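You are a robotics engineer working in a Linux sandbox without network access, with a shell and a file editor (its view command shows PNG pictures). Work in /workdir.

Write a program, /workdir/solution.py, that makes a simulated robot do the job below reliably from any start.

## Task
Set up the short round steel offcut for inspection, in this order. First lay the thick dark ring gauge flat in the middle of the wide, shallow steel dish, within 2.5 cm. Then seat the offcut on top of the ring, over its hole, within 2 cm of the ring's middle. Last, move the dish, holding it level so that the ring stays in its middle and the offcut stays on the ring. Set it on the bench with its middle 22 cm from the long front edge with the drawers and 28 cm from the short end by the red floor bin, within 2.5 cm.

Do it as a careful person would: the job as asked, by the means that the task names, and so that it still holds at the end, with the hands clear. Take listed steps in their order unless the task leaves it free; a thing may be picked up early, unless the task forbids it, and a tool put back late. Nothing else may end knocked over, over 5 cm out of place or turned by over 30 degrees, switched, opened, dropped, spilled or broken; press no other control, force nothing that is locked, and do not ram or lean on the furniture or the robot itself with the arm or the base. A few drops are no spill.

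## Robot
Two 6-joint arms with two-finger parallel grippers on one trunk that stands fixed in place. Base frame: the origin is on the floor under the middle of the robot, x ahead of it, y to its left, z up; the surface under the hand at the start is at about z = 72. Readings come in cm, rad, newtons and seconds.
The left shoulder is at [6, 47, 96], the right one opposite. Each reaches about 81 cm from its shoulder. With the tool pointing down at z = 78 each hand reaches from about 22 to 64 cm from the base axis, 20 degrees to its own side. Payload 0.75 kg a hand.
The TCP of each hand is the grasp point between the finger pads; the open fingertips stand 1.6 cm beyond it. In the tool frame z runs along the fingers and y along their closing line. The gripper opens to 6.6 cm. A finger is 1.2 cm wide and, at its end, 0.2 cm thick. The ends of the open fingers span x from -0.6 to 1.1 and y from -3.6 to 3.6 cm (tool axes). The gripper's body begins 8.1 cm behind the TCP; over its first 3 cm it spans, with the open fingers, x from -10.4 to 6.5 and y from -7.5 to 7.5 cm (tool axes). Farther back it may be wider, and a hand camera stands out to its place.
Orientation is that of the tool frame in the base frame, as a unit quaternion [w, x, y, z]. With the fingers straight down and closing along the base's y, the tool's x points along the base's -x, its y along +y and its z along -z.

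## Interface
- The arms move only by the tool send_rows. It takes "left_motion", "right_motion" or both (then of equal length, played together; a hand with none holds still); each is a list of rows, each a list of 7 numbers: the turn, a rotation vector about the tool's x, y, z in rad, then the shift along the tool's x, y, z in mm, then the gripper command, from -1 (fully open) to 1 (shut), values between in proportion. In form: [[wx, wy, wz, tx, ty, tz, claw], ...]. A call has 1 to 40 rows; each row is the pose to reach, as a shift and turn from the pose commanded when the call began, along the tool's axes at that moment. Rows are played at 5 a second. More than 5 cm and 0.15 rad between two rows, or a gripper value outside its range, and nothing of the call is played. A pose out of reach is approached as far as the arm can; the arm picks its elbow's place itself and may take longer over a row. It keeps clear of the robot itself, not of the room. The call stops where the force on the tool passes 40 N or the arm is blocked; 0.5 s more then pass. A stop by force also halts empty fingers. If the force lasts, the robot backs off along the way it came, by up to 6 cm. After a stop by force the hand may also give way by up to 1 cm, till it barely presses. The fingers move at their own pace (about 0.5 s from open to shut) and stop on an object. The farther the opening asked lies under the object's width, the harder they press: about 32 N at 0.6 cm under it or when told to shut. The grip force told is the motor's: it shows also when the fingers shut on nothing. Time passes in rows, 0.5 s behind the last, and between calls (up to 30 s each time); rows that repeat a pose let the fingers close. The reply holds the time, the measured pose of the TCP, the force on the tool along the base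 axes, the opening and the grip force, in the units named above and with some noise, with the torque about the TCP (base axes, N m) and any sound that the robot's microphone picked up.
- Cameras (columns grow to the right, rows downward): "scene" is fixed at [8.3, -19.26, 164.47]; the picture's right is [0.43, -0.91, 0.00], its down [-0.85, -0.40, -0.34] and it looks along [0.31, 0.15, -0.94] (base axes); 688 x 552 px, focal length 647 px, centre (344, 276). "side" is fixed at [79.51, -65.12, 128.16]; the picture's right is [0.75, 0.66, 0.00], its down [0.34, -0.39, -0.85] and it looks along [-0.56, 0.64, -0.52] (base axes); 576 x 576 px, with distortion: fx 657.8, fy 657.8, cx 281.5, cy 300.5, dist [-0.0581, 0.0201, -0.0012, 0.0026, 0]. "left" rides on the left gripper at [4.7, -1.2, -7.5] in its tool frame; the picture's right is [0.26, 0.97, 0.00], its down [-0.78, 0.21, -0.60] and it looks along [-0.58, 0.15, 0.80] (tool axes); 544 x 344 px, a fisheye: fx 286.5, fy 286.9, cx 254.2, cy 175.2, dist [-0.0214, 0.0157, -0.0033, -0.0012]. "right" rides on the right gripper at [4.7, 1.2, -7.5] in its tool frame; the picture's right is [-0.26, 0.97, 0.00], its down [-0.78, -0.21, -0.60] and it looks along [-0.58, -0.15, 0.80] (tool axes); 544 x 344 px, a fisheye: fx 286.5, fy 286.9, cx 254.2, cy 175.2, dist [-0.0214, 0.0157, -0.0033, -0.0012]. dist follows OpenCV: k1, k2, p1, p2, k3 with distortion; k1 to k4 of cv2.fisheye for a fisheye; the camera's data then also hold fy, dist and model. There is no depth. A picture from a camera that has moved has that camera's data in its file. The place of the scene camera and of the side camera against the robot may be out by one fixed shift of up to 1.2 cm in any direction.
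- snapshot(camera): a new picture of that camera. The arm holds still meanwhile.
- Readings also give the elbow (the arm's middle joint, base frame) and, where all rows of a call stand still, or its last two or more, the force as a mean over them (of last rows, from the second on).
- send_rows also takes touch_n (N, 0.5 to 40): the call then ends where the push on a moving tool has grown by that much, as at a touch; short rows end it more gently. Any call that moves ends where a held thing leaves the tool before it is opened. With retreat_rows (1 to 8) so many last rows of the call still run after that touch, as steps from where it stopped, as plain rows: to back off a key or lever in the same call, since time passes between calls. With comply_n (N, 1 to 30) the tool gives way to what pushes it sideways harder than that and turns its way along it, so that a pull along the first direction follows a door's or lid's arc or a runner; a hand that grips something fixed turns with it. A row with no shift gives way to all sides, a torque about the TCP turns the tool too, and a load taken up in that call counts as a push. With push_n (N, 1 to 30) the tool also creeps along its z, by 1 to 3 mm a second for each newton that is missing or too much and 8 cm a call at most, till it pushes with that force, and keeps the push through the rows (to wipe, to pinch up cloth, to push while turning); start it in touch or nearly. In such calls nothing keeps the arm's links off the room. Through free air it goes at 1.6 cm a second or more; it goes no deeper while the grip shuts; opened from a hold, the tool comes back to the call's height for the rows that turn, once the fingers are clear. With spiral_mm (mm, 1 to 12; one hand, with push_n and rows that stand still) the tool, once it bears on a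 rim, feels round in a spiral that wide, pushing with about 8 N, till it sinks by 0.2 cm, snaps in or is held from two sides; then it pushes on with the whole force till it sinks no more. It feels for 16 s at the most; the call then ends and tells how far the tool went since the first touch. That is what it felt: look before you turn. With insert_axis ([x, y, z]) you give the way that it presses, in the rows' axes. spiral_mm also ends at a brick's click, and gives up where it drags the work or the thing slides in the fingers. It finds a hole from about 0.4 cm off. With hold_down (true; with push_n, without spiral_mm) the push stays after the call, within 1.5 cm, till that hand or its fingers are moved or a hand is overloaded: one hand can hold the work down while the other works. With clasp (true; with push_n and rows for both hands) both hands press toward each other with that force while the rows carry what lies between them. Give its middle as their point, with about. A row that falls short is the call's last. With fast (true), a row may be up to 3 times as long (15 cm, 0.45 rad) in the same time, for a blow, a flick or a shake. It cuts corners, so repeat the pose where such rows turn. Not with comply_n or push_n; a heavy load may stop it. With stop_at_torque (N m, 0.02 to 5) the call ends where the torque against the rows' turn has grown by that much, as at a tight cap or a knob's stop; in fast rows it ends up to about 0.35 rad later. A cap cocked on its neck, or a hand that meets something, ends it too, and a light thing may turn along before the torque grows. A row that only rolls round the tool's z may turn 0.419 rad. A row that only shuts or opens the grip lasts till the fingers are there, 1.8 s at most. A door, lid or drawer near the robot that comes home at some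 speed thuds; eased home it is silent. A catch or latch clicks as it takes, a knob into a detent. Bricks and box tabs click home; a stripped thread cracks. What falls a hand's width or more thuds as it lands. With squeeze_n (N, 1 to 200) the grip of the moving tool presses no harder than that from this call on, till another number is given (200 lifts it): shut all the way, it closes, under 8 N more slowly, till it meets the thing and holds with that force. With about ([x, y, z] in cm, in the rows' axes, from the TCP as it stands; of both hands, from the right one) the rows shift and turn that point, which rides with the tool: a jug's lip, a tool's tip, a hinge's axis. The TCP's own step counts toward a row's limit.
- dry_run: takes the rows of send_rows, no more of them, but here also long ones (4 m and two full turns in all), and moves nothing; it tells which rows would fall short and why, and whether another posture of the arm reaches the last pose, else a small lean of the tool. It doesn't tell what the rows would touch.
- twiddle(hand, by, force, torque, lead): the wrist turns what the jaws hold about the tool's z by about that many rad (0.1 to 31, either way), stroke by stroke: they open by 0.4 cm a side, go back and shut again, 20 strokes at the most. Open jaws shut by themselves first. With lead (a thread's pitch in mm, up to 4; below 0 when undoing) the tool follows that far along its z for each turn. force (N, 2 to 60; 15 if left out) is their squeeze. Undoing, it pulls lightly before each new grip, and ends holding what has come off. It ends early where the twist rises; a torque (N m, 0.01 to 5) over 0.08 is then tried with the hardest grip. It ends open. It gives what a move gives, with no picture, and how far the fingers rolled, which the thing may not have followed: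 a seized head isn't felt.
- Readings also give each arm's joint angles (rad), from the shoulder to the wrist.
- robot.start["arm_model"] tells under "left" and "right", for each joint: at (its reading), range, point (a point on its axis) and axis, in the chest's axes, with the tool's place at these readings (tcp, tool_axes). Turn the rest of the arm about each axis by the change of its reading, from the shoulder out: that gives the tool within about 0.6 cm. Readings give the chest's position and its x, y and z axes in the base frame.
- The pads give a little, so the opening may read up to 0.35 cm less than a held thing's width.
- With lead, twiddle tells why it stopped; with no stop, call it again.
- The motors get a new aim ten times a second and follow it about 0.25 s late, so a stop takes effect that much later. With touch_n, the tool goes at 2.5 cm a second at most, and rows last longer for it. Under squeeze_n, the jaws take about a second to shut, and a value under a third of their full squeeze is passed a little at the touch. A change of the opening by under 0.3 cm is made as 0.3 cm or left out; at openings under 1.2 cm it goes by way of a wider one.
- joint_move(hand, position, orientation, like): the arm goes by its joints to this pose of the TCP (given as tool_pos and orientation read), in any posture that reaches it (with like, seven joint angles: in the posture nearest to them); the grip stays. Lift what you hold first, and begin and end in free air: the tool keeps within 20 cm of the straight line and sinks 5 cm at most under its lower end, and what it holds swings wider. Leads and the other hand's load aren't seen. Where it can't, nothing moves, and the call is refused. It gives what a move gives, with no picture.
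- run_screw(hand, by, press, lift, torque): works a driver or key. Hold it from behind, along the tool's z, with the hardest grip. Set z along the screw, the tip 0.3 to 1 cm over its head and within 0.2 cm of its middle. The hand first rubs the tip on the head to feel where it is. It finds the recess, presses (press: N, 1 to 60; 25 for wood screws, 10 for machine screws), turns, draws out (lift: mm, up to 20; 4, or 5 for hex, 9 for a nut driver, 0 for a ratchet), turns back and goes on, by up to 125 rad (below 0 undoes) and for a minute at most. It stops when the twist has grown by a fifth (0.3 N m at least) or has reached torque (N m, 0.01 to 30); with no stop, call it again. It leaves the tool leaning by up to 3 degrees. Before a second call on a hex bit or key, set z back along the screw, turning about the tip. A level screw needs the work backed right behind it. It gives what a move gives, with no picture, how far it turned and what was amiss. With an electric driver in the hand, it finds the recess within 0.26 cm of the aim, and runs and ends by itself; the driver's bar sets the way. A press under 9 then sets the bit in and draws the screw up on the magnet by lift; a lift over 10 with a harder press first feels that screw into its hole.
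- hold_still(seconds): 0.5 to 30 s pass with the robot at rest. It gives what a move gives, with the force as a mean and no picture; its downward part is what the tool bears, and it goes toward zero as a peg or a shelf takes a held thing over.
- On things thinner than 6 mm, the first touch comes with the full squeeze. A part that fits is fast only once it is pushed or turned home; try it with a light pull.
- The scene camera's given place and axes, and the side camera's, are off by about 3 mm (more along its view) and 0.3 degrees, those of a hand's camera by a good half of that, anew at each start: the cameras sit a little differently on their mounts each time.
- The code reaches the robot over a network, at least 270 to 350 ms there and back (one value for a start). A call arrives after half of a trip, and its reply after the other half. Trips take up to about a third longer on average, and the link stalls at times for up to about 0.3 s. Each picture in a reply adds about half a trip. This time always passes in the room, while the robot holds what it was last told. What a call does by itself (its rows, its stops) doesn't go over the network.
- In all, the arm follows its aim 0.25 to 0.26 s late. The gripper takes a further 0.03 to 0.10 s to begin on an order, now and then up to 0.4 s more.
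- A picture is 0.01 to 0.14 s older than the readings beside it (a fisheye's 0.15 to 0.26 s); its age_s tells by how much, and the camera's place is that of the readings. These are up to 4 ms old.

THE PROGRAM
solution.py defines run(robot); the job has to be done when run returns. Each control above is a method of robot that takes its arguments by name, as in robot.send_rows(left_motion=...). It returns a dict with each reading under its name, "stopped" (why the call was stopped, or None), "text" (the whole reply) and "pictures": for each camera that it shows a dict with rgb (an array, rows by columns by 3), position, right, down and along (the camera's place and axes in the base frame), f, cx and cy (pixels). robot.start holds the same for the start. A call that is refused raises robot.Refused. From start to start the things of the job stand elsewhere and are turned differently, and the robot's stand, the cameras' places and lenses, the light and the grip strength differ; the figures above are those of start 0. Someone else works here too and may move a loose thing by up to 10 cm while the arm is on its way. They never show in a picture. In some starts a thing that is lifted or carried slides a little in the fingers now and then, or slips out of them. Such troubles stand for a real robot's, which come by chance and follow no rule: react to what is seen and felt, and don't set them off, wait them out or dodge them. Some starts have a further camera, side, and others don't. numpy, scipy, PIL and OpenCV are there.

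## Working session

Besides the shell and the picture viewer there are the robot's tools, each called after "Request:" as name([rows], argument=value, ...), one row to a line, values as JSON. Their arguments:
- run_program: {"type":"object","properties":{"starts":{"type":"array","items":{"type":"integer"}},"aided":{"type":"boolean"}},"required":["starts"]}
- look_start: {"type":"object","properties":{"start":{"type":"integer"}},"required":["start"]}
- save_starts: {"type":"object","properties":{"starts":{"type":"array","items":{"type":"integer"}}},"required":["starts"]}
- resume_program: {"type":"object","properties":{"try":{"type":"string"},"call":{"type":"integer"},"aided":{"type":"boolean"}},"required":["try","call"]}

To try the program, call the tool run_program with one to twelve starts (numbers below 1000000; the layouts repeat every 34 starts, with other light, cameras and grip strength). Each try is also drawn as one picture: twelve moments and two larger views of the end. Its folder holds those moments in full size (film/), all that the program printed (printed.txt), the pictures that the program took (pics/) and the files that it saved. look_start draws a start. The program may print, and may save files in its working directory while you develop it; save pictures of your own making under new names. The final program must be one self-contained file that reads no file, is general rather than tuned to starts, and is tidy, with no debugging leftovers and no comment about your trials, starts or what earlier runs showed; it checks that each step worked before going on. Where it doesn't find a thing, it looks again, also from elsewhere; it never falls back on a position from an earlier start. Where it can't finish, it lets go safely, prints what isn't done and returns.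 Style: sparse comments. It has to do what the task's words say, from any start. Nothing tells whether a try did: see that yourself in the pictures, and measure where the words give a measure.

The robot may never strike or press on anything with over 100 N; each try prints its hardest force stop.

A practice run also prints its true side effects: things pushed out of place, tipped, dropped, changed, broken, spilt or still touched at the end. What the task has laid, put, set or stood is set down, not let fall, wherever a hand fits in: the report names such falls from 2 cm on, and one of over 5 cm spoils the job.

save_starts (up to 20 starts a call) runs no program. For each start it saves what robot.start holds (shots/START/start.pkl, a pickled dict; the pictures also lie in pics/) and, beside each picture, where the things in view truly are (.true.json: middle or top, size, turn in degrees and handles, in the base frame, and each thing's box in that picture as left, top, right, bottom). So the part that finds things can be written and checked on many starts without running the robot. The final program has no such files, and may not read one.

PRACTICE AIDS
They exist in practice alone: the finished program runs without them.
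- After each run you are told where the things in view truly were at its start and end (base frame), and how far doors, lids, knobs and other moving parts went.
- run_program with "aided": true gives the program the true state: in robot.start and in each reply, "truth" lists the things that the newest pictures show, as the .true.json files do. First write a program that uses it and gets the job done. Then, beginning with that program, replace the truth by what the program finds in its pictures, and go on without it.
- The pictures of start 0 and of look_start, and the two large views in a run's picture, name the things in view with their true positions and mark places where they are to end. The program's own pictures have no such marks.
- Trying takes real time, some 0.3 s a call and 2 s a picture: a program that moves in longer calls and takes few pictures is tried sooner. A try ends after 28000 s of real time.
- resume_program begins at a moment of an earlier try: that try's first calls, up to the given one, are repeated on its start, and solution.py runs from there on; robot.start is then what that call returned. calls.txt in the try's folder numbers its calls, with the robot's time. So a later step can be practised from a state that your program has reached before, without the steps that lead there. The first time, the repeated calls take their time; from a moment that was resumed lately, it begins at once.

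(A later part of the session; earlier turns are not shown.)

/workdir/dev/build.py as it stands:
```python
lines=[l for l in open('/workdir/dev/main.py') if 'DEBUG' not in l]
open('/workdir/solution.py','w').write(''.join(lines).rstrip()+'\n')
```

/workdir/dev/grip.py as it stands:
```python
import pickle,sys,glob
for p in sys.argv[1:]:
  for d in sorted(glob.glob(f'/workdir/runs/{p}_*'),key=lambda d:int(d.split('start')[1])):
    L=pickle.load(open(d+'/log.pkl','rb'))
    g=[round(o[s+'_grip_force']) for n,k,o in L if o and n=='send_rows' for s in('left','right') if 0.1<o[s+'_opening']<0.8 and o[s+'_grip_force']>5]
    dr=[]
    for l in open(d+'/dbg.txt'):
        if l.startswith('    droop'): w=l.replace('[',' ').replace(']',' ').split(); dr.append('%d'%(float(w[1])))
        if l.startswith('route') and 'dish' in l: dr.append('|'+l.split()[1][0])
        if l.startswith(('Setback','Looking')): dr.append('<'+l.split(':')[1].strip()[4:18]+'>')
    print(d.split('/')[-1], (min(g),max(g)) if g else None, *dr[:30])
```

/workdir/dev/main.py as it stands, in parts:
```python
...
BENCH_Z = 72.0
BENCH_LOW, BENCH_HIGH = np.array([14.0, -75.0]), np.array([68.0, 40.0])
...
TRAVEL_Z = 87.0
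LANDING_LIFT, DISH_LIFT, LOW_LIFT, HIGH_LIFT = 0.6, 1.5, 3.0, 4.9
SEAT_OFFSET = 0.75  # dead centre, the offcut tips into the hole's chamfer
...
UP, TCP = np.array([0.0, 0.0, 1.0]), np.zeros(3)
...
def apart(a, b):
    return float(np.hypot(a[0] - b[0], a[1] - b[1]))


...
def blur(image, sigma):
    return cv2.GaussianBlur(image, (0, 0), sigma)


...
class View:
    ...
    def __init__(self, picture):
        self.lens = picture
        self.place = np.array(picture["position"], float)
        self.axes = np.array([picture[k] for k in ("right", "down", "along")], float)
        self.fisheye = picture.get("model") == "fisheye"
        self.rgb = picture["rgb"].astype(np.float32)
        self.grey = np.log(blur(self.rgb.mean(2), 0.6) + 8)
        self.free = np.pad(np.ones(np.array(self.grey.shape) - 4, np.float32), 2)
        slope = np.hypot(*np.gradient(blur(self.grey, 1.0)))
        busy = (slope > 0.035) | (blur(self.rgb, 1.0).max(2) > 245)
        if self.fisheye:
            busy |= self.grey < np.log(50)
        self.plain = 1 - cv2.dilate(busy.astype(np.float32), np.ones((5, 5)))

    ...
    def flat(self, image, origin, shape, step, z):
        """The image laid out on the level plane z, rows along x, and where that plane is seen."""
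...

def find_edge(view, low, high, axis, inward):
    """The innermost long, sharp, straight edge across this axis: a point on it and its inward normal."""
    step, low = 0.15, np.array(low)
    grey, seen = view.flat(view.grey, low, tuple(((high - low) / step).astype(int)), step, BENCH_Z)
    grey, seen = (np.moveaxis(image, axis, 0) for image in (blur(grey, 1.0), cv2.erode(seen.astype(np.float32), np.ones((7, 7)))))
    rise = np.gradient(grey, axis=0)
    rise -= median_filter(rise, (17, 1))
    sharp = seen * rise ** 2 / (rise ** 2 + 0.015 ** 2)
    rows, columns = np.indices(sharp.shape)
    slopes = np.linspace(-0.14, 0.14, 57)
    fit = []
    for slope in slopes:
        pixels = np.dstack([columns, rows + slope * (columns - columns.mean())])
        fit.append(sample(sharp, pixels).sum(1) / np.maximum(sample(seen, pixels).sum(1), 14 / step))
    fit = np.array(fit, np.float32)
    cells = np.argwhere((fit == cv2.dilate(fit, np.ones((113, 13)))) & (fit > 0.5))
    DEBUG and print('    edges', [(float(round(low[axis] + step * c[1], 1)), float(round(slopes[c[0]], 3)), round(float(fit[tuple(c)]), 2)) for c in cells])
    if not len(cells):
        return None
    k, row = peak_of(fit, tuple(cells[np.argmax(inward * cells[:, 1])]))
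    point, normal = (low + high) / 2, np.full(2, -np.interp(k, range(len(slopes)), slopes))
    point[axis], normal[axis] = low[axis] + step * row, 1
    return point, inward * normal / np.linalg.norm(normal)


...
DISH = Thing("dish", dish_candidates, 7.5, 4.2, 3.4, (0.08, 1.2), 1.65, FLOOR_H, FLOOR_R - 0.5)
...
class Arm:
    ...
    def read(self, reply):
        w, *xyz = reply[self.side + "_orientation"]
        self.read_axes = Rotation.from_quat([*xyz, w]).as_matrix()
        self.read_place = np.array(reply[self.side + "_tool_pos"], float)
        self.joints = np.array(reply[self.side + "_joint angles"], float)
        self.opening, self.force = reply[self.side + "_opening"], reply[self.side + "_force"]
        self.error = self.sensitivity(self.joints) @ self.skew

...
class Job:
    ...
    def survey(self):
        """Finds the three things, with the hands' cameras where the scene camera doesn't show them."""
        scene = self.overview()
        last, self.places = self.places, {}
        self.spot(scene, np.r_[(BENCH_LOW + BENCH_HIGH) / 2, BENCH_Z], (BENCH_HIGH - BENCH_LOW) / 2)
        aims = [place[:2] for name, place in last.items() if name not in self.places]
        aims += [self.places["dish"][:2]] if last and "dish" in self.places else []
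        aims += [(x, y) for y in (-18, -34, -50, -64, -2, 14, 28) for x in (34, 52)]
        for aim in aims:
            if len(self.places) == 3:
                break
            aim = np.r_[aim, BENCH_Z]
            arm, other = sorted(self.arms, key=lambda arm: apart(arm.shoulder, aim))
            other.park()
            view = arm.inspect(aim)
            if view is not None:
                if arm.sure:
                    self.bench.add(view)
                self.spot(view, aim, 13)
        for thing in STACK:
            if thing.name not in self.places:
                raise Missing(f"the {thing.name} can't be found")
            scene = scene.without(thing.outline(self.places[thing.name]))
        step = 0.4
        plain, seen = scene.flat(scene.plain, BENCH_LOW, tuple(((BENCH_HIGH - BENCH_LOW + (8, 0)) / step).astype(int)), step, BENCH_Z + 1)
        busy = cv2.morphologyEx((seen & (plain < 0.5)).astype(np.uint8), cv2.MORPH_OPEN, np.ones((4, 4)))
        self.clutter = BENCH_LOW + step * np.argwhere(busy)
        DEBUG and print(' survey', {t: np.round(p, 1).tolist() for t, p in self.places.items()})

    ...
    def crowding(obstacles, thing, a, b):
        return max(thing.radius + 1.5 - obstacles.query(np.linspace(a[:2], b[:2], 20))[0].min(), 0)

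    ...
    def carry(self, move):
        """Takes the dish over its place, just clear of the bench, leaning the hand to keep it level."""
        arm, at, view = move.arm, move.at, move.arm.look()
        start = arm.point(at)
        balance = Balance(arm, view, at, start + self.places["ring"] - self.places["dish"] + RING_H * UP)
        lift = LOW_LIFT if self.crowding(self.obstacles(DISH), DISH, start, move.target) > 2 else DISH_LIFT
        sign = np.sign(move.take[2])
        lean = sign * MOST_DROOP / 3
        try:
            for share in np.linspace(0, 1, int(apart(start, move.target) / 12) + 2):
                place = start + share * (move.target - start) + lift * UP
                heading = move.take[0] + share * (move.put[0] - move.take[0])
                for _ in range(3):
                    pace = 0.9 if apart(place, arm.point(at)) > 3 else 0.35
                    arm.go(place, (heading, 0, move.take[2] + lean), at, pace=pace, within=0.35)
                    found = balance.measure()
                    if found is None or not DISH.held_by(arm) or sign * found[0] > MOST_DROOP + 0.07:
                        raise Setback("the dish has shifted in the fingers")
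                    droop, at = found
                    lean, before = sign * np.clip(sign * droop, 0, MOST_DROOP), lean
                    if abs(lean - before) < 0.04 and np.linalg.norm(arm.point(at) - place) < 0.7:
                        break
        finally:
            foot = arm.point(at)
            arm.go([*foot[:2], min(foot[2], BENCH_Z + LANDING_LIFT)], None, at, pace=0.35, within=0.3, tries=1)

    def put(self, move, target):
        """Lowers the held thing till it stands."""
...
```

```bash
cd /workdir/dev; python3 - <<'EOF'
s=open('main.py').read()
def rep(a,b):
    global s
    assert s.count(a)==1,(s.count(a),a)
    s=s.replace(a,b)
rep("""        slope = np.hypot(*np.gradient(blur(self.grey, 1.0)))
        busy = (slope > 0.035)""","""        self.slope = np.hypot(*np.gradient(blur(self.grey, 1.0)))
        busy = (self.slope > 0.035)""")
rep("""        step = 0.4
        plain, seen = scene.flat(scene.plain, BENCH_LOW, tuple(((BENCH_HIGH - BENCH_LOW + (8, 0)) / step).astype(int)), step, BENCH_Z + 1)
        busy = cv2.morphologyEx((seen & (plain < 0.5)).astype(np.uint8), cv2.MORPH_OPEN, np.ones((4, 4)))
        self.clutter = BENCH_LOW + step * np.argwhere(busy)
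""","""        self.clutter = find_clutter(scene)
""")
rep("""def find_edge(view""","""def find_clutter(view):
    \"\"\"Points of the bench at which the view shows sharp edges, not just stains or shadows.\"\"\"
    step = 0.4
    shape = tuple(((BENCH_HIGH - BENCH_LOW + (8, 0)) / step).astype(int))
    slope, seen = view.flat(cv2.dilate(view.slope, np.ones((5, 5))), BENCH_LOW, shape, step, BENCH_Z + 1)
    busy = cv2.morphologyEx((seen & (slope > 0.065)).astype(np.uint8), cv2.MORPH_OPEN, np.ones((4, 4)))
    return BENCH_LOW + step * np.argwhere(busy)


def find_edge(view""")
rep("""        lift = LOW_LIFT if self.crowding(self.obstacles(DISH), DISH, start, move.target) > 2 else DISH_LIFT
        sign = np.sign(move.take[2])
""","""        count = int(apart(start, move.target) / 12) + 2
        stations, obstacles = np.linspace(start, move.target, count), self.obstacles(DISH)
        sign = np.sign(move.take[2])
""")
rep("""            for share in np.linspace(0, 1, int(apart(start, move.target) / 12) + 2):
                place = start + share * (move.target - start) + lift * UP
                heading = move.take[0] + share * (move.put[0] - move.take[0])
""","""            for k, heading in enumerate(np.linspace(move.take[0], move.put[0], count)):
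                crowded = self.crowding(obstacles, DISH, stations[max(k - 1, 0)], stations[min(k + 1, count - 1)]) > 2.2
                place = stations[k] + (DISH_LIFT + crowded * DISH_HOP) * UP
""")
rep("LANDING_LIFT, DISH_LIFT, LOW_LIFT, HIGH_LIFT = 0.6, 1.5, 3.0, 4.9","LANDING_LIFT, DISH_LIFT, DISH_HOP = 0.6, 1.4, 1.1\nLOW_LIFT, HIGH_LIFT = 3.0, 4.9")
open('main.py','w').write(s)
EOF
cat main.py tail.py > ../solution.py; python3 -c "import main"
```

```text
(no output)
```

Request:
run_program(starts=[1,31,35,39,50,65,40,45,52,61], aided=true)

```text
start 1: the program ran to its end; ended at 232 s after 115 calls; force stops 0; side effects: none; picture: runs/022_start1/film.png
truly, at the start (base frame, cm): thread ring gauge middle [47.8, -19.4, 73.2], turned -96.0 degrees; steel parts dish middle [33.6, -35.8, 74.1], turned -101.0 degrees; steel offcut middle [27.5, -16.7, 72.7], turned 180.0 degrees; steel bench top top [49.0, -65.0, 72.0], turned -180.0 degrees; green start button middle [61.6, -46.0, 79.1], slid to -0.0 (shut 0.0, open 0.4); black stop button middle [61.6, -52.5, 79.1], slid to -0.0 (shut 0.0, open 0.4); outfeed switch middle [61.6, -39.0, 79.7], turned to 0.0 degrees (shut 0.0, open 60.0); blue reset button middle [61.6, -59.0, 79.1], slid to -0.0 (shut 0.0, open 0.4); infeed switch middle [61.6, -32.0, 79.7], turned to 0.0 degrees (shut 0.0, open 60.0); bolt middle [49.0, -3.6, 72.9], turned 180.0 degrees; red emergency stop middle [63.0, -66.3, 80.9], slid to 0.0 (shut 0.0, open 0.6); white jog dies button middle [71.5, -46.0, 79.1], slid to -0.0 (shut 0.0, open 0.4); grey jog pusher button middle [71.5, -52.5, 79.1], slid to -0.0 (shut 0.0, open 0.4); work lamp switch middle [71.5, -39.0, 79.7], turned to 60.0 degrees (shut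 0.0, open 60.0); yellow zero button middle [71.5, -59.0, 79.1], slid to -0.0 (shut 0.0, open 0.4); coolant pump switch middle [71.5, -32.0, 79.7], turned to 60.0 degrees (shut 0.0, open 60.0)
truly, at the end (base frame, cm): thread ring gauge middle [36.0, 6.4, 74.6], turned -108.0 degrees; steel parts dish middle [35.9, 6.4, 74.1], turned -102.0 degrees; steel offcut middle [36.1, 5.4, 76.5], turned 157.0 degrees; steel bench top top [49.0, -65.0, 72.0], turned -180.0 degrees; blue reset button middle [61.6, -59.0, 79.1], slid to -0.0 (shut 0.0, open 0.4); black stop button middle [61.6, -52.5, 79.1], slid to -0.0 (shut 0.0, open 0.4); green start button middle [61.6, -46.0, 79.1], slid to -0.0 (shut 0.0, open 0.4); outfeed switch middle [61.6, -39.0, 79.7], turned to 0.0 degrees (shut 0.0, open 60.0); yellow zero button middle [71.5, -59.0, 79.1], slid to -0.0 (shut 0.0, open 0.4); grey jog pusher button middle [71.5, -52.5, 79.1], slid to -0.0 (shut 0.0, open 0.4); white jog dies button middle [71.5, -46.0, 79.1], slid to -0.0 (shut 0.0, open 0.4); infeed switch middle [61.6, -32.0, 79.7], turned to 0.0 degrees (shut 0.0, open 60.0)
truly, parts that move: green start button slides from 0 (shut) to 4 (open) mm: -0 at the start, -0 to -0 on the way, -0 at the end; black stop button slides from 0 (shut) to 4 (open) mm: -0 at the start, -0 to -0 on the way, -0 at the end; outfeed switch turns from 0 (shut) to 60 (open) degrees: 0 at the start, 0 to 0 on the way, 0 at the end; blue reset button slides from 0 (shut) to 4 (open) mm: -0 at the start, -0 to -0 on the way, -0 at the end; infeed switch turns from 0 (shut) to 60 (open) degrees: 0 at the start, 0 to 0 on the way, 0 at the end; red emergency stop slides from 0 (shut) to 6 (open) mm: 0 at the start, 0 to 0 on the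 way, 0 at the end; white jog dies button slides from 0 (shut) to 4 (open) mm: -0 at the start, -0 to -0 on the way, -0 at the end; grey jog pusher button slides from 0 (shut) to 4 (open) mm: -0 at the start, -0 to -0 on the way, -0 at the end
Done.
RESULT ring 0.1 offcut 1.0 tilt 0 goal 0.6 most dish tilt 4

start 31: the program ran to its end; ended at 240 s after 116 calls; force stops 0; side effects: none; picture: runs/022_start31/film.png
truly, at the start (base frame, cm): thread ring gauge middle [36.9, -6.2, 73.2], turned 49.0 degrees; steel parts dish middle [41.5, -44.8, 74.1], turned -37.0 degrees; steel offcut middle [42.6, -12.9, 72.7], turned 101.0 degrees; steel bench top top [54.0, -65.0, 72.0], turned -180.0 degrees; outfeed switch middle [66.6, -39.0, 79.7], turned to 0.0 degrees (shut 0.0, open 60.0); infeed switch middle [66.6, -32.0, 79.7], turned to 0.0 degrees (shut 0.0, open 60.0); bolt middle [54.0, -12.0, 72.9], turned 180.0 degrees; green start button middle [66.6, -46.0, 79.1], slid to -0.0 (shut 0.0, open 0.4); black stop button middle [66.6, -52.5, 79.1], slid to -0.0 (shut 0.0, open 0.4)
truly, at the end (base frame, cm): thread ring gauge middle [41.5, 7.4, 74.6], turned -6.0 degrees; steel parts dish middle [40.8, 7.4, 74.1], turned -42.0 degrees; steel offcut middle [41.3, 6.7, 76.5], turned 54.0 degrees; steel bench top top [54.0, -65.0, 72.0], turned -180.0 degrees; green start button middle [66.6, -46.0, 79.1], slid to -0.0 (shut 0.0, open 0.4); outfeed switch middle [66.6, -39.0, 79.7], turned to 0.0 degrees (shut 0.0, open 60.0)
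truly, parts that move: outfeed switch turns from 0 (shut) to 60 (open) degrees: 0 at the start, 0 to 0 on the way, 0 at the end; infeed switch turns from 0 (shut) to 60 (open) degrees: 0 at the start, 0 to 0 on the way, 0 at the end; green start button slides from 0 (shut) to 4 (open) mm: -0 at the start, -0 to -0 on the way, -0 at the end; black stop button slides from 0 (shut) to 4 (open) mm: -0 at the start, -0 to -0 on the way, -0 at the end; blue reset button slides from 0 (shut) to 4 (open) mm: -0 at the start, -0 to -0 on the way, -0 at the end; red emergency stop slides from 0 (shut) to 6 (open) mm: 0 at the start, 0 to 0 on the way, 0 at the end; yellow zero button slides from 0 (shut) to 4 (open) mm: -0 at the start, -0 to -0 on the way, -0 at the end; grey jog pusher button slides from 0 (shut) to 4 (open) mm: -0 at the start, -0 to -0 on the way, -0 at the end
Done.
RESULT ring 0.7 offcut 0.7 tilt 0 goal 0.4 most dish tilt 4

start 35: the program ran to its end; ended at 234 s after 118 calls; force stops 0; side effects: none; picture: runs/022_start35/film.png
truly, at the start (base frame, cm): thread ring gauge middle [47.8, -19.4, 73.2], turned -96.0 degrees; steel parts dish middle [33.6, -35.8, 74.1], turned -101.0 degrees; steel offcut middle [27.5, -16.7, 72.7], turned 180.0 degrees; steel bench top top [49.0, -65.0, 72.0], turned -180.0 degrees; bolt middle [49.0, -3.6, 72.9], turned 180.0 degrees; bronze drive nut middle [65.0, -7.0, 74.0], turned -160.0 degrees; bronze drive nut middle [66.0, 2.0, 74.0], turned -140.0 degrees; outfeed switch middle [61.6, -39.0, 79.7], turned to 0.0 degrees (shut 0.0, open 60.0); infeed switch middle [61.6, -32.0, 79.7], turned to 0.0 degrees (shut 0.0, open 60.0); green start button middle [61.6, -46.0, 79.1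], slid to -0.0 (shut 0.0, open 0.4); bronze drive nut middle [66.0, -15.0, 74.0], turned 180.0 degrees; black stop button middle [61.6, -52.5, 79.1], slid to -0.0 (shut 0.0, open 0.4)
truly, at the end (base frame, cm): thread ring gauge middle [35.9, 6.9, 74.6], turned -109.0 degrees; steel parts dish middle [35.8, 7.1, 74.1], turned -101.0 degrees; steel offcut middle [36.2, 6.3, 76.5], turned 156.0 degrees; steel bench top top [49.0, -65.0, 72.0], turned -180.0 degrees; red emergency stop middle [63.0, -66.3, 80.9], slid to 0.0 (shut 0.0, open 0.6); black stop button middle [61.6, -52.5, 79.1], slid to -0.0 (shut 0.0, open 0.4); green start button middle [61.6, -46.0, 79.1], slid to -0.0 (shut 0.0, open 0.4); outfeed switch middle [61.6, -39.0, 79.7], turned to 0.0 degrees (shut 0.0, open 60.0); infeed switch middle [61.6, -32.0, 79.7], turned to 0.0 degrees (shut 0.0, open 60.0)
truly, parts that move: outfeed switch turns from 0 (shut) to 60 (open) degrees: 0 at the start, 0 to 0 on the way, 0 at the end; infeed switch turns from 0 (shut) to 60 (open) degrees: 0 at the start, 0 to 0 on the way, 0 at the end; green start button slides from 0 (shut) to 4 (open) mm: -0 at the start, -0 to -0 on the way, -0 at the end; black stop button slides from 0 (shut) to 4 (open) mm: -0 at the start, -0 to -0 on the way, -0 at the end; blue reset button slides from 0 (shut) to 4 (open) mm: -0 at the start, -0 to -0 on the way, -0 at the end; red emergency stop slides from 0 (shut) to 6 (open) mm: 0 at the start, 0 to 0 on the way, 0 at the end; yellow zero button slides from 0 (shut) to 4 (open) mm: -0 at the start, -0 to -0 on the way, -0 at the end; grey jog pusher button slides from 0 (shut) to 4 (open) mm: -0 at the start, -0 to -0 on the way, -0 at the end
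Done.
RESULT ring 0.2 offcut 0.7 tilt 0 goal 0.2 most dish tilt 2

start 39: the program ran to its end; ended at 294 s after 149 calls; force stops 0; side effects: none; picture: runs/022_start39/film.png
truly, at the start (base frame, cm): thread ring gauge middle [48.6, -32.6, 73.2], turned 108.0 degrees; steel parts dish middle [44.9, -47.5, 74.1], turned 147.0 degrees; steel offcut middle [25.6, -35.9, 72.7], turned 52.0 degrees; steel bench top top [54.0, -65.0, 72.0], turned -180.0 degrees; left bench drawer middle [37.5, -15.0, 60.3], slid to 0.0 (shut 0.0, open 38.0); outfeed switch middle [66.6, -39.0, 79.7], turned to 0.0 degrees (shut 0.0, open 60.0); green start button middle [66.6, -46.0, 79.1], slid to -0.0 (shut 0.0, open 0.4); bolt middle [54.0, -25.4, 72.9], turned 180.0 degrees; black stop button middle [66.6, -52.5, 79.1], slid to -0.0 (shut 0.0, open 0.4); infeed switch middle [66.6, -32.0, 79.7], turned to 0.0 degrees (shut 0.0, open 60.0); blue reset button middle [66.6, -59.0, 79.1], slid to -0.0 (shut 0.0, open 0.4); red emergency stop middle [68.0, -66.3, 80.9], slid to 0.0 (shut 0.0, open 0.6); work lamp switch middle [76.5, -39.0, 79.7], turned to 60.0 degrees (shut 0.0, open 60.0); white jog dies button middle [76.5, -46.0, 79.1], slid to -0.0 (shut 0.0, open 0.4); grey jog pusher button middle [76.5, -52.5, 79.1], slid to -0.0 (shut 0.0, open 0.4); coolant pump switch middle [76.5, -32.0, 79.7], turned to 60.0 degrees (shut 0.0, open 60.0)
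truly, at the end (base frame, cm): thread ring gauge middle [42.0, 7.3, 74.6], turned 84.0 degrees; steel parts dish middle [42.1, 7.2, 74.1], turned 136.0 degrees; steel offcut middle [41.8, 6.6, 76.5], turned 46.0 degrees; steel bench top top [54.0, -65.0, 72.0], turned -180.0 degrees; blue reset button middle [66.6, -59.0, 79.1], slid to -0.0 (shut 0.0, open 0.4); black stop button middle [66.6, -52.5, 79.1], slid to -0.0 (shut 0.0, open 0.4); red emergency stop middle [68.0, -66.3, 80.9], slid to 0.0 (shut 0.0, open 0.6); green start button middle [66.6, -46.0, 79.1], slid to -0.0 (shut 0.0, open 0.4); outfeed switch middle [66.6, -39.0, 79.7], turned to 0.0 degrees (shut 0.0, open 60.0); yellow zero button middle [76.5, -59.0, 79.1], slid to -0.0 (shut 0.0, open 0.4); infeed switch middle [66.6, -32.0, 79.7], turned to 0.0 degrees (shut 0.0, open 60.0); grey jog pusher button middle [76.5, -52.5, 79.1], slid to -0.0 (shut 0.0, open 0.4)
truly, parts that move: left bench drawer slides from 0 (shut) to 380 (open) mm: 0 at the start, 0 to 0 on the way, 0 at the end; outfeed switch turns from 0 (shut) to 60 (open) degrees: 0 at the start, 0 to 0 on the way, 0 at the end; green start button slides from 0 (shut) to 4 (open) mm: -0 at the start, -0 to -0 on the way, -0 at the end; black stop button slides from 0 (shut) to 4 (open) mm: -0 at the start, -0 to -0 on the way, -0 at the end; infeed switch turns from 0 (shut) to 60 (open) degrees: 0 at the start, 0 to 0 on the way, 0 at the end; blue reset button slides from 0 (shut) to 4 (open) mm: -0 at the start, -0 to -0 on the way, -0 at the end; red emergency stop slides from 0 (shut) to 6 (open) mm: 0 at the start, 0 to 0 on the way, 0 at the end; work lamp switch turns from 0 (shut) to 60 (open) degrees: 60 at the start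, 60 to 60 on the way, 60 at the end
Setback: the dish is not where it was.
Done.
RESULT ring 0.1 offcut 0.7 tilt 0 goal 1.1 most dish tilt 5

start 50: the program ran to its end; ended at 304 s after 149 calls; force stops 0; side effects: none; picture: runs/022_start50/film.png
truly, at the start (base frame, cm): thread ring gauge middle [24.5, -12.4, 73.2], turned -177.0 degrees; steel parts dish middle [40.0, -38.2, 74.1], turned -36.0 degrees; steel offcut middle [29.3, -5.1, 72.7], turned 84.0 degrees; steel bench top top [54.0, -65.0, 72.0], turned 180.0 degrees; outfeed switch middle [66.6, -39.0, 79.7], turned to 0.0 degrees (shut 0.0, open 60.0); green start button middle [66.6, -46.0, 79.1], slid to -0.0 (shut 0.0, open 0.4); infeed switch middle [66.6, -32.0, 79.7], turned to 0.0 degrees (shut 0.0, open 60.0); black stop button middle [66.6, -52.5, 79.1], slid to -0.0 (shut 0.0, open 0.4); bolt middle [46.9, -7.0, 72.9], turned 180.0 degrees; blue reset button middle [66.6, -59.0, 79.1], slid to -0.0 (shut 0.0, open 0.4); work lamp switch middle [76.5, -39.0, 79.7], turned to 60.0 degrees (shut 0.0, open 60.0); red emergency stop middle [68.0, -66.3, 80.9], slid to 0.0 (shut 0.0, open 0.6); white jog dies button middle [76.5, -46.0, 79.1], slid to -0.0 (shut 0.0, open 0.4); coolant pump switch middle [76.5, -32.0, 79.7], turned to 60.0 degrees (shut 0.0, open 60.0); grey jog pusher button middle [76.5, -52.5, 79.1], slid to -0.0 (shut 0.0, open 0.4)
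truly, at the end (base frame, cm): thread ring gauge middle [41.6, 5.8, 74.6], turned -173.0 degrees; steel parts dish middle [41.5, 6.2, 74.1], turned -45.0 degrees; steel offcut middle [41.6, 5.3, 76.5], turned 30.0 degrees; steel bench top top [54.0, -65.0, 72.0], turned 180.0 degrees; green start button middle [66.6, -46.0, 79.1], slid to -0.0 (shut 0.0, open 0.4); outfeed switch middle [66.6, -39.0, 79.7], turned to 0.0 degrees (shut 0.0, open 60.0)
truly, parts that move: outfeed switch turns from 0 (shut) to 60 (open) degrees: 0 at the start, 0 to 0 on the way, 0 at the end; green start button slides from 0 (shut) to 4 (open) mm: -0 at the start, -0 to -0 on the way, -0 at the end; infeed switch turns from 0 (shut) to 60 (open) degrees: 0 at the start, 0 to 0 on the way, 0 at the end; black stop button slides from 0 (shut) to 4 (open) mm: -0 at the start, -0 to -0 on the way, -0 at the end; blue reset button slides from 0 (shut) to 4 (open) mm: -0 at the start, -0 to -0 on the way, -0 at the end; work lamp switch turns from 0 (shut) to 60 (open) degrees: 60 at the start, 60 to 60 on the way, 60 at the end; red emergency stop slides from 0 (shut) to 6 (open) mm: 0 at the start, 0 to 0 on the way, 0 at the end; white jog dies button slides from 0 (shut) to 4 (open) mm: -0 at the start, -0 to -0 on the way, -0 at the end
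Setback: the dish has shifted in the fingers.
Done.
RESULT ring 0.4 offcut 0.5 tilt 0 goal 0.9 most dish tilt 4

start 65: the program ran to its end; ended at 235 s after 112 calls; force stops 0; side effects: none; picture: runs/022_start65/film.png
truly, at the start (base frame, cm): thread ring gauge middle [36.9, -6.2, 73.2], turned 49.0 degrees; steel parts dish middle [41.5, -44.8, 74.1], turned -37.0 degrees; steel offcut middle [42.6, -12.9, 72.7], turned 101.0 degrees; steel bench top top [54.0, -65.0, 72.0], turned -180.0 degrees; bolt middle [54.0, -12.0, 72.9], turned 180.0 degrees; left bench drawer middle [37.5, -15.0, 60.3], slid to 0.0 (shut 0.0, open 38.0); green start button middle [66.6, -46.0, 79.1], slid to -0.0 (shut 0.0, open 0.4); outfeed switch middle [66.6, -39.0, 79.7], turned to 0.0 degrees (shut 0.0, open 60.0); black stop button middle [66.6, -52.5, 79.1], slid to -0.0 (shut 0.0, open 0.4); infeed switch middle [66.6, -32.0, 79.7], turned to 0.0 degrees (shut 0.0, open 60.0); blue reset button middle [66.6, -59.0, 79.1], slid to -0.0 (shut 0.0, open 0.4); red emergency stop middle [68.0, -66.3, 80.9], slid to 0.0 (shut 0.0, open 0.6)
truly, at the end (base frame, cm): thread ring gauge middle [41.2, 5.7, 74.6], turned -1.0 degrees; steel parts dish middle [41.1, 6.6, 74.1], turned -44.0 degrees; steel offcut middle [40.8, 5.0, 76.5], turned 56.0 degrees; steel bench top top [54.0, -65.0, 72.0], turned -180.0 degrees; black stop button middle [66.6, -52.5, 79.1], slid to -0.0 (shut 0.0, open 0.4); green start button middle [66.6, -46.0, 79.1], slid to -0.0 (shut 0.0, open 0.4); outfeed switch middle [66.6, -39.0, 79.7], turned to 0.0 degrees (shut 0.0, open 60.0); infeed switch middle [66.6, -32.0, 79.7], turned to 0.0 degrees (shut 0.0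, open 60.0)
truly, parts that move: left bench drawer slides from 0 (shut) to 380 (open) mm: 0 at the start, 0 to 0 on the way, 0 at the end; green start button slides from 0 (shut) to 4 (open) mm: -0 at the start, -0 to -0 on the way, -0 at the end; outfeed switch turns from 0 (shut) to 60 (open) degrees: 0 at the start, 0 to 0 on the way, 0 at the end; black stop button slides from 0 (shut) to 4 (open) mm: -0 at the start, -0 to -0 on the way, -0 at the end; infeed switch turns from 0 (shut) to 60 (open) degrees: 0 at the start, 0 to 0 on the way, 0 at the end; blue reset button slides from 0 (shut) to 4 (open) mm: -0 at the start, -0 to -0 on the way, -0 at the end; red emergency stop slides from 0 (shut) to 6 (open) mm: 0 at the start, 0 to 0 on the way, 0 at the end; yellow zero button slides from 0 (shut) to 4 (open) mm: -0 at the start, -0 to -0 on the way, -0 at the end
Done.
RESULT ring 0.9 offcut 0.8 tilt 0 goal 0.4 most dish tilt 5

start 40: the program ran to its end; ended at 245 s after 114 calls; force stops 0; side effects: none; picture: runs/022_start40/film.png
truly, at the start (base frame, cm): thread ring gauge middle [39.5, -12.9, 73.2], turned -61.0 degrees; steel parts dish middle [48.6, -36.9, 74.1], turned -36.0 degrees; steel offcut middle [36.5, -6.3, 72.7], turned 165.0 degrees; steel bench top top [54.0, -60.0, 72.0], turned -180.0 degrees; bolt middle [54.0, -4.9, 72.9], turned 180.0 degrees; left bench drawer middle [37.5, -10.0, 60.3], slid to 0.0 (shut 0.0, open 38.0); outfeed switch middle [66.6, -34.0, 79.7], turned to 0.0 degrees (shut 0.0, open 60.0); green start button middle [66.6, -41.0, 79.1], slid to -0.0 (shut 0.0, open 0.4); black stop button middle [66.6, -47.5, 79.1], slid to -0.0 (shut 0.0, open 0.4); infeed switch middle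 [66.6, -27.0, 79.7], turned to 0.0 degrees (shut 0.0, open 60.0); blue reset button middle [66.6, -54.0, 79.1], slid to -0.0 (shut 0.0, open 0.4)
truly, at the end (base frame, cm): thread ring gauge middle [41.4, 12.2, 74.6], turned -105.0 degrees; steel parts dish middle [41.2, 12.2, 74.1], turned -33.0 degrees; steel offcut middle [41.1, 11.5, 76.5], turned 128.0 degrees; steel bench top top [54.0, -60.0, 72.0], turned -180.0 degrees; outfeed switch middle [66.6, -34.0, 79.7], turned to 0.0 degrees (shut 0.0, open 60.0)
truly, parts that move: left bench drawer slides from 0 (shut) to 380 (open) mm: 0 at the start, 0 to 0 on the way, 0 at the end; outfeed switch turns from 0 (shut) to 60 (open) degrees: 0 at the start, 0 to 0 on the way, 0 at the end; green start button slides from 0 (shut) to 4 (open) mm: -0 at the start, -0 to -0 on the way, -0 at the end; black stop button slides from 0 (shut) to 4 (open) mm: -0 at the start, -0 to -0 on the way, -0 at the end; infeed switch turns from 0 (shut) to 60 (open) degrees: 0 at the start, 0 to 0 on the way, 0 at the end; blue reset button slides from 0 (shut) to 4 (open) mm: -0 at the start, -0 to -0 on the way, -0 at the end; red emergency stop slides from 0 (shut) to 6 (open) mm: 0 at the start, 0 to 0 on the way, 0 at the end; yellow zero button slides from 0 (shut) to 4 (open) mm: -0 at the start, -0 to -0 on the way, -0 at the end
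Done.
RESULT ring 0.2 offcut 0.8 tilt 0 goal 0.3 most dish tilt 4

start 45: the program ran to its end; ended at 244 s after 116 calls; force stops 0; side effects: none; picture: runs/022_start45/film.png
truly, at the start (base frame, cm): thread ring gauge middle [52.2, -19.9, 73.2], turned -156.0 degrees; steel parts dish middle [30.6, -34.1, 74.1], turned -138.0 degrees; steel offcut middle [33.6, -8.2, 72.7], turned 40.0 degrees; steel bench top top [54.0, -60.0, 72.0], turned 180.0 degrees; green start button middle [66.6, -41.0, 79.1], slid to -0.0 (shut 0.0, open 0.4); black stop button middle [66.6, -47.5, 79.1], slid to -0.0 (shut 0.0, open 0.4); outfeed switch middle [66.6, -34.0, 79.7], turned to 0.0 degrees (shut 0.0, open 60.0); blue reset button middle [66.6, -54.0, 79.1], slid to -0.0 (shut 0.0, open 0.4); bolt middle [54.0, -13.2, 72.9], turned 180.0 degrees; infeed switch middle [66.6, -27.0, 79.7], turned to 0.0 degrees (shut 0.0, open 60.0); red emergency stop middle [68.0, -61.3, 80.9], slid to 0.0 (shut 0.0, open 0.6); white jog dies button middle [76.5, -41.0, 79.1], slid to -0.0 (shut 0.0, open 0.4); grey jog pusher button middle [76.5, -47.5, 79.1], slid to -0.0 (shut 0.0, open 0.4); work lamp switch middle [76.5, -34.0, 79.7], turned to 60.0 degrees (shut 0.0, open 60.0); yellow zero button middle [76.5, -54.0, 79.1], slid to -0.0 (shut 0.0, open 0.4); bronze drive nut middle [70.0, -2.0, 74.0], turned -160.0 degrees
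truly, at the end (base frame, cm): thread ring gauge middle [41.3, 11.3, 74.6], turned 158.0 degrees; steel parts dish middle [41.4, 11.5, 74.1], turned 178.0 degrees; steel offcut middle [40.7, 10.4, 76.5], turned -35.0 degrees; steel bench top top [54.0, -60.0, 72.0], turned 180.0 degrees; blue reset button middle [66.6, -54.0, 79.1], slid to -0.0 (shut 0.0, open 0.4); black stop button middle [66.6, -47.5, 79.1], slid to -0.0 (shut 0.0, open 0.4); green start button middle [66.6, -41.0, 79.1], slid to -0.0 (shut 0.0, open 0.4); outfeed switch middle [66.6, -34.0, 79.7], turned to 0.0 degrees (shut 0.0, open 60.0); yellow zero button middle [76.5, -54.0, 79.1], slid to -0.0 (shut 0.0, open 0.4)
truly, parts that move: green start button slides from 0 (shut) to 4 (open) mm: -0 at the start, -0 to -0 on the way, -0 at the end; black stop button slides from 0 (shut) to 4 (open) mm: -0 at the start, -0 to -0 on the way, -0 at the end; outfeed switch turns from 0 (shut) to 60 (open) degrees: 0 at the start, 0 to 0 on the way, 0 at the end; blue reset button slides from 0 (shut) to 4 (open) mm: -0 at the start, -0 to -0 on the way, -0 at the end; infeed switch turns from 0 (shut) to 60 (open) degrees: 0 at the start, 0 to 0 on the way, 0 at the end; red emergency stop slides from 0 (shut) to 6 (open) mm: 0 at the start, 0 to 0 on the way, 0 at the end; white jog dies button slides from 0 (shut) to 4 (open) mm: -0 at the start, -0 to -0 on the way, -0 at the end; grey jog pusher button slides from 0 (shut) to 4 (open) mm: -0 at the start, -0 to -0 on the way, -0 at the end
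Setback: the dish has shifted in the fingers.
Done.
RESULT ring 0.2 offcut 1.1 tilt 0 goal 0.6 most dish tilt 3

start 52: the program ran to its end; ended at 244 s after 115 calls; force stops 0; side effects: none; picture: runs/022_start52/film.png
truly, at the start (base frame, cm): thread ring gauge middle [33.6, -13.2, 73.2], turned 101.0 degrees; steel parts dish middle [47.5, -47.3, 74.1], turned -104.0 degrees; steel offcut middle [37.8, -23.0, 72.7], turned 61.0 degrees; steel bench top top [49.0, -60.0, 72.0], turned -180.0 degrees; green start button middle [61.6, -41.0, 79.1], slid to -0.0 (shut 0.0, open 0.4); bolt middle [49.0, -21.0, 72.9], turned 180.0 degrees; outfeed switch middle [61.6, -34.0, 79.7], turned to 0.0 degrees (shut 0.0, open 60.0); black stop button middle [61.6, -47.5, 79.1], slid to -0.0 (shut 0.0, open 0.4); blue reset button middle [61.6, -54.0, 79.1], slid to -0.0 (shut 0.0, open 0.4); infeed switch middle [61.6, -27.0, 79.7], turned to 0.0 degrees (shut 0.0, open 60.0); red emergency stop middle [63.0, -61.3, 80.9], slid to 0.0 (shut 0.0, open 0.6)
truly, at the end (base frame, cm): thread ring gauge middle [36.7, 11.6, 74.6], turned 50.0 degrees; steel parts dish middle [36.5, 11.8, 74.1], turned -103.0 degrees; steel offcut middle [36.4, 11.1, 76.5], turned 23.0 degrees; steel bench top top [49.0, -60.0, 72.0], turned -180.0 degrees; red emergency stop middle [63.0, -61.3, 80.9], slid to 0.0 (shut 0.0, open 0.6); blue reset button middle [61.6, -54.0, 79.1], slid to -0.0 (shut 0.0, open 0.4); black stop button middle [61.6, -47.5, 79.1], slid to -0.0 (shut 0.0, open 0.4); green start button middle [61.6, -41.0, 79.1], slid to -0.0 (shut 0.0, open 0.4); yellow zero button middle [71.5, -54.0, 79.1], slid to -0.0 (shut 0.0, open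 0.4); outfeed switch middle [61.6, -34.0, 79.7], turned to 0.0 degrees (shut 0.0, open 60.0); grey jog pusher button middle [71.5, -47.5, 79.1], slid to -0.0 (shut 0.0, open 0.4); white jog dies button middle [71.5, -41.0, 79.1], slid to -0.0 (shut 0.0, open 0.4); gauge jaw middle [73.0, -76.0, 76.1], slid to 0.0 (shut 0.0, open 10.0); infeed switch middle [61.6, -27.0, 79.7], turned to 0.0 degrees (shut 0.0, open 60.0)
truly, parts that move: green start button slides from 0 (shut) to 4 (open) mm: -0 at the start, -0 to -0 on the way, -0 at the end; outfeed switch turns from 0 (shut) to 60 (open) degrees: 0 at the start, 0 to 0 on the way, 0 at the end; black stop button slides from 0 (shut) to 4 (open) mm: -0 at the start, -0 to -0 on the way, -0 at the end; blue reset button slides from 0 (shut) to 4 (open) mm: -0 at the start, -0 to -0 on the way, -0 at the end; infeed switch turns from 0 (shut) to 60 (open) degrees: 0 at the start, 0 to 0 on the way, 0 at the end; red emergency stop slides from 0 (shut) to 6 (open) mm: 0 at the start, 0 to 0 on the way, 0 at the end; yellow zero button slides from 0 (shut) to 4 (open) mm: -0 at the start, -0 to -0 on the way, -0 at the end; grey jog pusher button slides from 0 (shut) to 4 (open) mm: -0 at the start, -0 to -0 on the way, -0 at the end
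Done.
RESULT ring 0.3 offcut 0.6 tilt 0 goal 0.5 most dish tilt 4

start 61: the program ran to its end; ended at 394 s after 191 calls; force stops 0; side effects: none; picture: runs/022_start61/film.png
truly, at the start (base frame, cm): thread ring gauge middle [46.2, 12.0, 73.2], turned 22.0 degrees; steel parts dish middle [42.4, -31.2, 74.1], turned 95.0 degrees; steel offcut middle [23.3, -9.2, 72.7], turned -59.0 degrees; steel bench top top [54.0, -60.0, 72.0], turned -180.0 degrees; bolt middle [54.0, 4.6, 72.9], turned 180.0 degrees; infeed switch middle [66.6, -27.0, 79.7], turned to 0.0 degrees (shut 0.0, open 60.0); outfeed switch middle [66.6, -34.0, 79.7], turned to 0.0 degrees (shut 0.0, open 60.0); bronze drive nut middle [71.0, 7.0, 74.0], turned -140.0 degrees; bronze drive nut middle [70.0, -2.0, 74.0], turned -160.0 degrees; green start button middle [66.6, -41.0, 79.1], slid to -0.0 (shut 0.0, open 0.4); black stop button middle [66.6, -47.5, 79.1], slid to -0.0 (shut 0.0, open 0.4); bronze drive nut middle [71.0, -10.0, 74.0], turned 180.0 degrees; oil can middle [76.0, 31.0, 81.3], turned -172.0 degrees; blue reset button middle [66.6, -54.0, 79.1], slid to -0.0 (shut 0.0, open 0.4)
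truly, at the end (base frame, cm): thread ring gauge middle [42.0, 12.8, 74.6], turned -45.0 degrees; steel parts dish middle [41.0, 12.5, 74.1], turned 97.0 degrees; steel offcut middle [41.9, 12.6, 76.5], turned -40.0 degrees; steel bench top top [54.0, -60.0, 72.0], turned -180.0 degrees; red emergency stop middle [68.0, -61.3, 80.9], slid to 0.0 (shut 0.0, open 0.6); blue reset button middle [66.6, -54.0, 79.1], slid to -0.0 (shut 0.0, open 0.4); black stop button middle [66.6, -47.5, 79.1], slid to -0.0 (shut 0.0, open 0.4); green start button middle [66.6, -41.0, 79.1], slid to -0.0 (shut 0.0, open 0.4); outfeed switch middle [66.6, -34.0, 79.7], turned to 0.0 degrees (shut 0.0, open 60.0); yellow zero button middle [76.5, -54.0, 79.1], slid to -0.0 (shut 0.0, open 0.4)
truly, parts that move: infeed switch turns from 0 (shut) to 60 (open) degrees: 0 at the start, 0 to 0 on the way, 0 at the end; outfeed switch turns from 0 (shut) to 60 (open) degrees: 0 at the start, 0 to 0 on the way, 0 at the end; green start button slides from 0 (shut) to 4 (open) mm: -0 at the start, -0 to -0 on the way, -0 at the end; black stop button slides from 0 (shut) to 4 (open) mm: -0 at the start, -0 to -0 on the way, -0 at the end; blue reset button slides from 0 (shut) to 4 (open) mm: -0 at the start, -0 to -0 on the way, -0 at the end; yellow zero button slides from 0 (shut) to 4 (open) mm: -0 at the start, -0 to -0 on the way, -0 at the end; red emergency stop slides from 0 (shut) to 6 (open) mm: 0 at the start, 0 to 0 on the way, 0 at the end; coolant pump switch turns from 0 (shut) to 60 (open) degrees: 60 at the start, 60 to 60 on the way, 60 at the end
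Setback: the right arm stopped in row 8 (right hand): the held thing left the tool; the commanded pose is now the measured one.
Setback: the dish has shifted in the fingers.
Done.
RESULT ring 1.0 offcut 0.2 tilt 13 goal 0.5 most dish tilt 3
```

```bash
cd /workdir/dev; python3 grip.py 022; awk '/^route.*dish/{f=1} f' ../runs/022_start61/dbg.txt | grep -v "reg \|news\|find " | cut -c1-170 | sed -n 1,70p
```

```text
022_start1 (33, 34) |r |r 10 8 8 8 8 9
022_start31 (33, 34) |r |r 8 7 12 12 12 12 12 12
022_start35 (32, 34) |r |r 9 15 15 16 16 16 16
022_start39 (32, 34) <dish is not wh> |r |r 5 6 7 14 15 14 14 14
022_start40 (31, 33) |r |r 8 8 8 8 8 8 8
022_start45 (30, 31) |r |r 6 6 4 3 3 2 <dish has shift>
022_start50 (32, 34) |r |r 6 10 7 11 <dish has shift> |r 7 8 8 12 9 8 13 13 13
022_start52 (27, 28) |r |r 9 7 8 8 8 8 8 7
022_start61 (32, 34) <right arm stop> |r |r 7 7 14 <dish has shift> |r 2 2 2 5 4 5
022_start65 (23, 24) |r |r 9 10 11 11 10 11 11
route right dish [ 41. -32.  72.] [40. 10. 72.] [[-22, 0, 18], [-31, 0, 18]] 2.4
route right offcut [ 22. -11.  72.] [ 42. -33.  76.] [[6, -25, 0], [22, -25, 0]] 3.2
  go right [ 26.4 -10.1  87. ] [  6. -25.   0.] miss [ 0.04 -0.57 -1.15] [-0.3  0.1 -1.8]
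  go right [ 22.1 -10.6  72. ] [  6. -25.   0.] miss [-0.01 -0.26 -0.07] [-0.1  0.  -0.5]
  [95 right] 
  go right [ 22.  -10.5  72. ] [  6. -25.   0.] miss [0.11 0.26 0.15] [0.2 0.  0.2]
  go right [ 22.  -10.5  72. ] [  6. -25.   0.] miss [-0.22 -0.06 -0.26] [ 0.1 -0.1 -0. ]
  [98 right] 
  go right [ 22.  -10.6  72. ] [  6. -25.   0.] miss [0.06 0.01 0.27] [-0.1 -0.1  0.4]
  go right [ 22.  -10.6  72. ] [  6. -25.   0.] miss [ 0.18  0.1  -0.06] [ 0.3  0.5 -0.3]
  [101 right] 
  off [ 0.19 -0.1   0.02]
  gripped offcut 2.07
  go right [ 22.  -10.5  75. ] [  6. -24.  -0.] miss [-0.23 -0.32 -0.35] [ 0.4 -0.9 -0.6]
  go right [ 22.  -10.5  75. ] [  6. -24.  -0.] miss [ 0.06  0.   -0.  ] [-0.2  0.3  0.2]
  [105 right] {'offcut': ([23.3, -9.1, 75.7], 0)}
  go right [ 33.3 -23.3  75. ] [ 15. -25.  -0.] miss [0.01 0.33 0.28] [-0.3  0.1  1. ]
  go right [ 33.3 -23.3  75. ] [ 15. -25.  -0.] miss [ 0.06  0.01 -0.01] [ 0.1  0.1 -0.1]
  go right [ 33.3 -23.3  76.9] [ 19. -25.  -0.] miss [-0.09 -0.01 -0.23] [-0.1 -0.3 -0.3]
  go right [ 41.6 -32.9  76.9] [ 22. -25.   0.] miss [0.04 0.05 0.2 ] [-0.1  0.4  0.6]
  [110 right] {'offcut': ([42.6, -31.9, 77.4], 1)}
  slid [0.03 0.03 0.02] 2.07
  go right [ 41.7 -32.9  76.8] [ 22. -25.   0.] miss [0.01 0.11 0.06] [ 0.2 -0.  -0. ]
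  [112 right] {'offcut': ([42.9, -31.7, 77.2], 0)}
  slid [0.01 0.08 0.  ] 2.07
  go right [ 41.7 -32.8  76. ] [ 22. -25.   0.] miss [0.07 0.12 0.13] [0.1 0.1 0. ]
  down [0.11 0.12 0.23]
  [115 right] {'offcut': ([43.1, -31.7, 76.5], 0)}
  go right [ 44. -32.  81.] [ 22. -24.  -0.] miss [-0.24 -0.17 -0.54] [ 0.  -1.1  0.1]
  [118 right] 
  go right [ 46.6 -31.1  87. ] [ 22. -25.   0.] miss [0.09 0.09 0.28] [ 0.2 -0.  -0. ]
  go right [ 36. -61.  96.] [-25.   0.   0.] miss [-0.54 -0.   -0.22] [-0.3 -0.1  1.3]
  [121 scene] 
 survey {'dish': [41.1, -32.3, 72.0], 'ring': [41.9, -32.2, 73.4], 'offcut': [41.9, -32.7, 75.9]}
route right dish [ 41. -32.  72.] [40. 10. 72.] [[-22, 0, 18], [-31, 0, 18]] 2.5
  go right [ 37.2 -41.8  87. ] [-22.   0.  18.] miss [0.1  0.1  0.04] [-0.1  0.  -0.5]
  go right [ 41.1 -32.3  72. ] [-22.   0.  18.] miss [ 0.14 -0.13  0.05] [-0.1  0.1  0.2]
  [124 right] 
  go right [ 41.  -32.2  72. ] [-22.   0.  18.] miss [0.13 0.   0.03] [ 0.2  0.5 -0.1]
  [126 right] 
  go right [ 41.3 -32.4  72. ] [-22.   0.  18.] miss [-0.17  0.   -0.1 ] [-0.2 -0.4 -0.3]
  go right [ 41.3 -32.4  72. ] [-22.   0.  18.] miss [ 0.04 -0.03 -0.02] [0.1 0.1 0. ]
  [129 right] 
  off [ 0.02  0.01 -0.02]
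  gripped dish 0.36
  [131 right] {'dish': ([42.3, -31.2, 74.1], 0), 'offcut': ([43.0, -31.7, 76.5], 0)}
  go right [ 41.5 -32.4  73.5] [-22.   0.  22.] miss [-0.48 -0.17 -0.45] [ 0.2 -0.6 -0.5]
  go right [ 41.5 -32.4  73.5] [-22.   0.  22.] miss [-0.09  0.1  -0.26] [-0.  -0.3 -0.2]
  [134 right] {'gauge': ([43.2, -30.9, 74.8], 1), 'dish': ([42.3, -31.1, 74.3], 1), 'offcut': ([43.1, -31.6, 76.7], 1)}
    droop [7. 0. 0.] 0.77 605 0.39
  go right [ 41.5 -32.4  73.5] [-22.   0.  25.] miss [-0.24 -0.16 -0.11] [ 0.1 -0.1 -0.1]
  [136 right] {'gauge': ([43.1, -31.0, 75.7], 2), 'dish': ([42.2, -31.2, 75.2], 2), 'offcut': ([42.9, -31.8, 77.6], 2)}
    droop [ 7.  0. -1.] 0.81 605 0.39
  go right [ 41.1 -21.7  73.5] [-24.   0.  25.] miss [ 0.07 -0.2   0.07] [ 0.5  0.8 -0.4]
  [138 right] {'gauge': ([43.2, -20.2, 75.2], 3), 'dish': ([42.3, -20.5, 74.7], 3), 'offcut': ([43.2, -20.2, 77.0], 17)}
    droop [14.  0.  0.] 0.32 605 0.51
  go right [ 41.2 -21.9  72.6] [-24.   1.  25.] miss [0.08 0.06 0.13] [ 0.5  0.3 -0. ]
  go right [ 41.4 -21.7  72.1] [-23.   0.  18.] miss [ 0.07 -0.14  0.55] [0.1 0.1 0.4]
  down [ 0.05 -0.11  0.64]
  down [ 0.08 -0.01  0.64]
  down [ 0.1  -0.01  0.59]
  [144 right] {'gauge': ([43.4, -19.8, 74.6], 0), 'dish': ([42.4, -20.2, 74.1], 0), 'offcut': ([43.3, -20.0, 76.5], 13)}
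  go right [ 38.1 -29.6  81. ] [-23.  -0.  18.] miss [ 0.1  -0.19  0.14] [-0.1  0.   0.5]
  [147 right] 
Setback: the dish has shifted in the fingers.
  go right [ 37.5 -31.6  87. ] [-23.  -0.  19.] miss [0.1  0.01 0.16] [-0.1  0.4  0.2]
  go right [ 36. -61.  96.] [-25.   0.   0.] miss [-0.25  0.3  -0.19] [ 0.1 -0.6  0.4]
  [150 scene] 
 survey {'dish': [41.0, -21.3, 72.0], 'ring': [42.0, -21.1, 73.4], 'offcut': [42.1, -21.1, 75.9]}
route right dish [ 41. -21.  72.] [40. 10. 72.] [[-24, 0, 18], [-31, 0, 18]] 2.6
```

```bash
cd /workdir/dev; cp main.py main_v5.py; python3 build.py; cd ..; python3 -m py_compile solution.py && python3 -m pyflakes solution.py 2>&1 | head; grep -n -i "debug\|hook\|_LOG" solution.py; wc -l solution.py; grep -B12 -A12 "held thing left" runs/022_start61/dbg.txt | grep -v "reg \|news" | cut -c1-200 | head -50
```

```text
python3.13: No module named pyflakes
1014 solution.py
    find ring [31.4  1.8 72. ] -> [31.3   1.84] 0.58 [30.91  1.38] 0.18
    find ring [31.4  1.8 72. ] -> [31.3   1.84] 0.58 [30.91  1.38] 0.18
  go right [31.3  1.8 72. ] [62. 10.  0.] miss [ 0.14 -0.05 -0.09] [ 0.   0.1 -0.6]
  go right [31.3  1.8 72. ] [62. 10.  0.] miss [ 0.02  0.02 -0.08] [ 0.1 -0.1  0.2]
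  [52 right] 
    find ring [31.3  1.8 72. ] -> [31.28  1.83] 0.58 [30.51  1.01] 0.21
    find ring [31.3  1.8 72. ] -> [31.28  1.83] 0.58 [30.51  1.01] 0.21
  off [ 0.01  0.01 -0.06]
  gripped ring 5.25
  !! call 54 stopped in row 8 (right hand): the held thing left the tool; the commanded pose is now the measured one ['stopped in row 8 (right hand): the held thing left the tool; the commanded pose i
  go right [30.8  0.4 81. ] [63.  9.  1.] miss [-0.31 -0.2  -0.61] [ 0.1 -0.6  0.2]
  [57 right] {'gauge': ([32.2, 2.6, 73.2], 0)}
Setback: the right arm stopped in row 8 (right hand): the held thing left the tool; the commanded pose is now the measured one.
  go right [30.2 -0.6 87. ] [63.  8.  1.] miss [ 0.17 -0.07  0.04] [-0.4  0.2 -0. ]
  go right [ 36. -61.  96.] [-25.   0.   0.] miss [ 0.08  0.35 -0.53] [ 0.1 -0.9  2.3]
  [60 scene] 
    find dish [ 41.  -17.5  72. ] -> [ 41.12 -32.29] 0.78
    find ring [ 41.  -17.5  72. ] -> [30.86  1.16] 0.95 [ 16.11 -11.29] 0.29
    find ring [ 41.1 -32.3  73.4] -> [ 37.96 -31.92] 0.28 [ 45.17 -32.03] 0.25
    find offcut [ 41.  -17.5  72. ] -> [ 22.08 -10.58] 0.93 [43.74 27.99] 0.32
    find offcut [ 41.1 -32.3  73.4] -> [ 41.42 -31.03] 0.25 [ 41.32 -33.49] 0.22
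    find offcut [30.9  1.2 74.4] -> [32.53 -0.21] 0.18 [29.92  1.94] 0.15
 survey {'dish': [41.1, -32.3, 72.0], 'ring': [30.9, 1.2, 72.0], 'offcut': [22.1, -10.6, 72.0]}
route right ring [31.  1. 72.] [ 41. -32.  73.] [[63, 10, 0], [23, 10, 0]] 0.8
  go right [30.  -0.5 87. ] [63. 10.  0.] miss [ 0.07 -0.34 -1.54] [ 0.1 -2.  -0.9]
```

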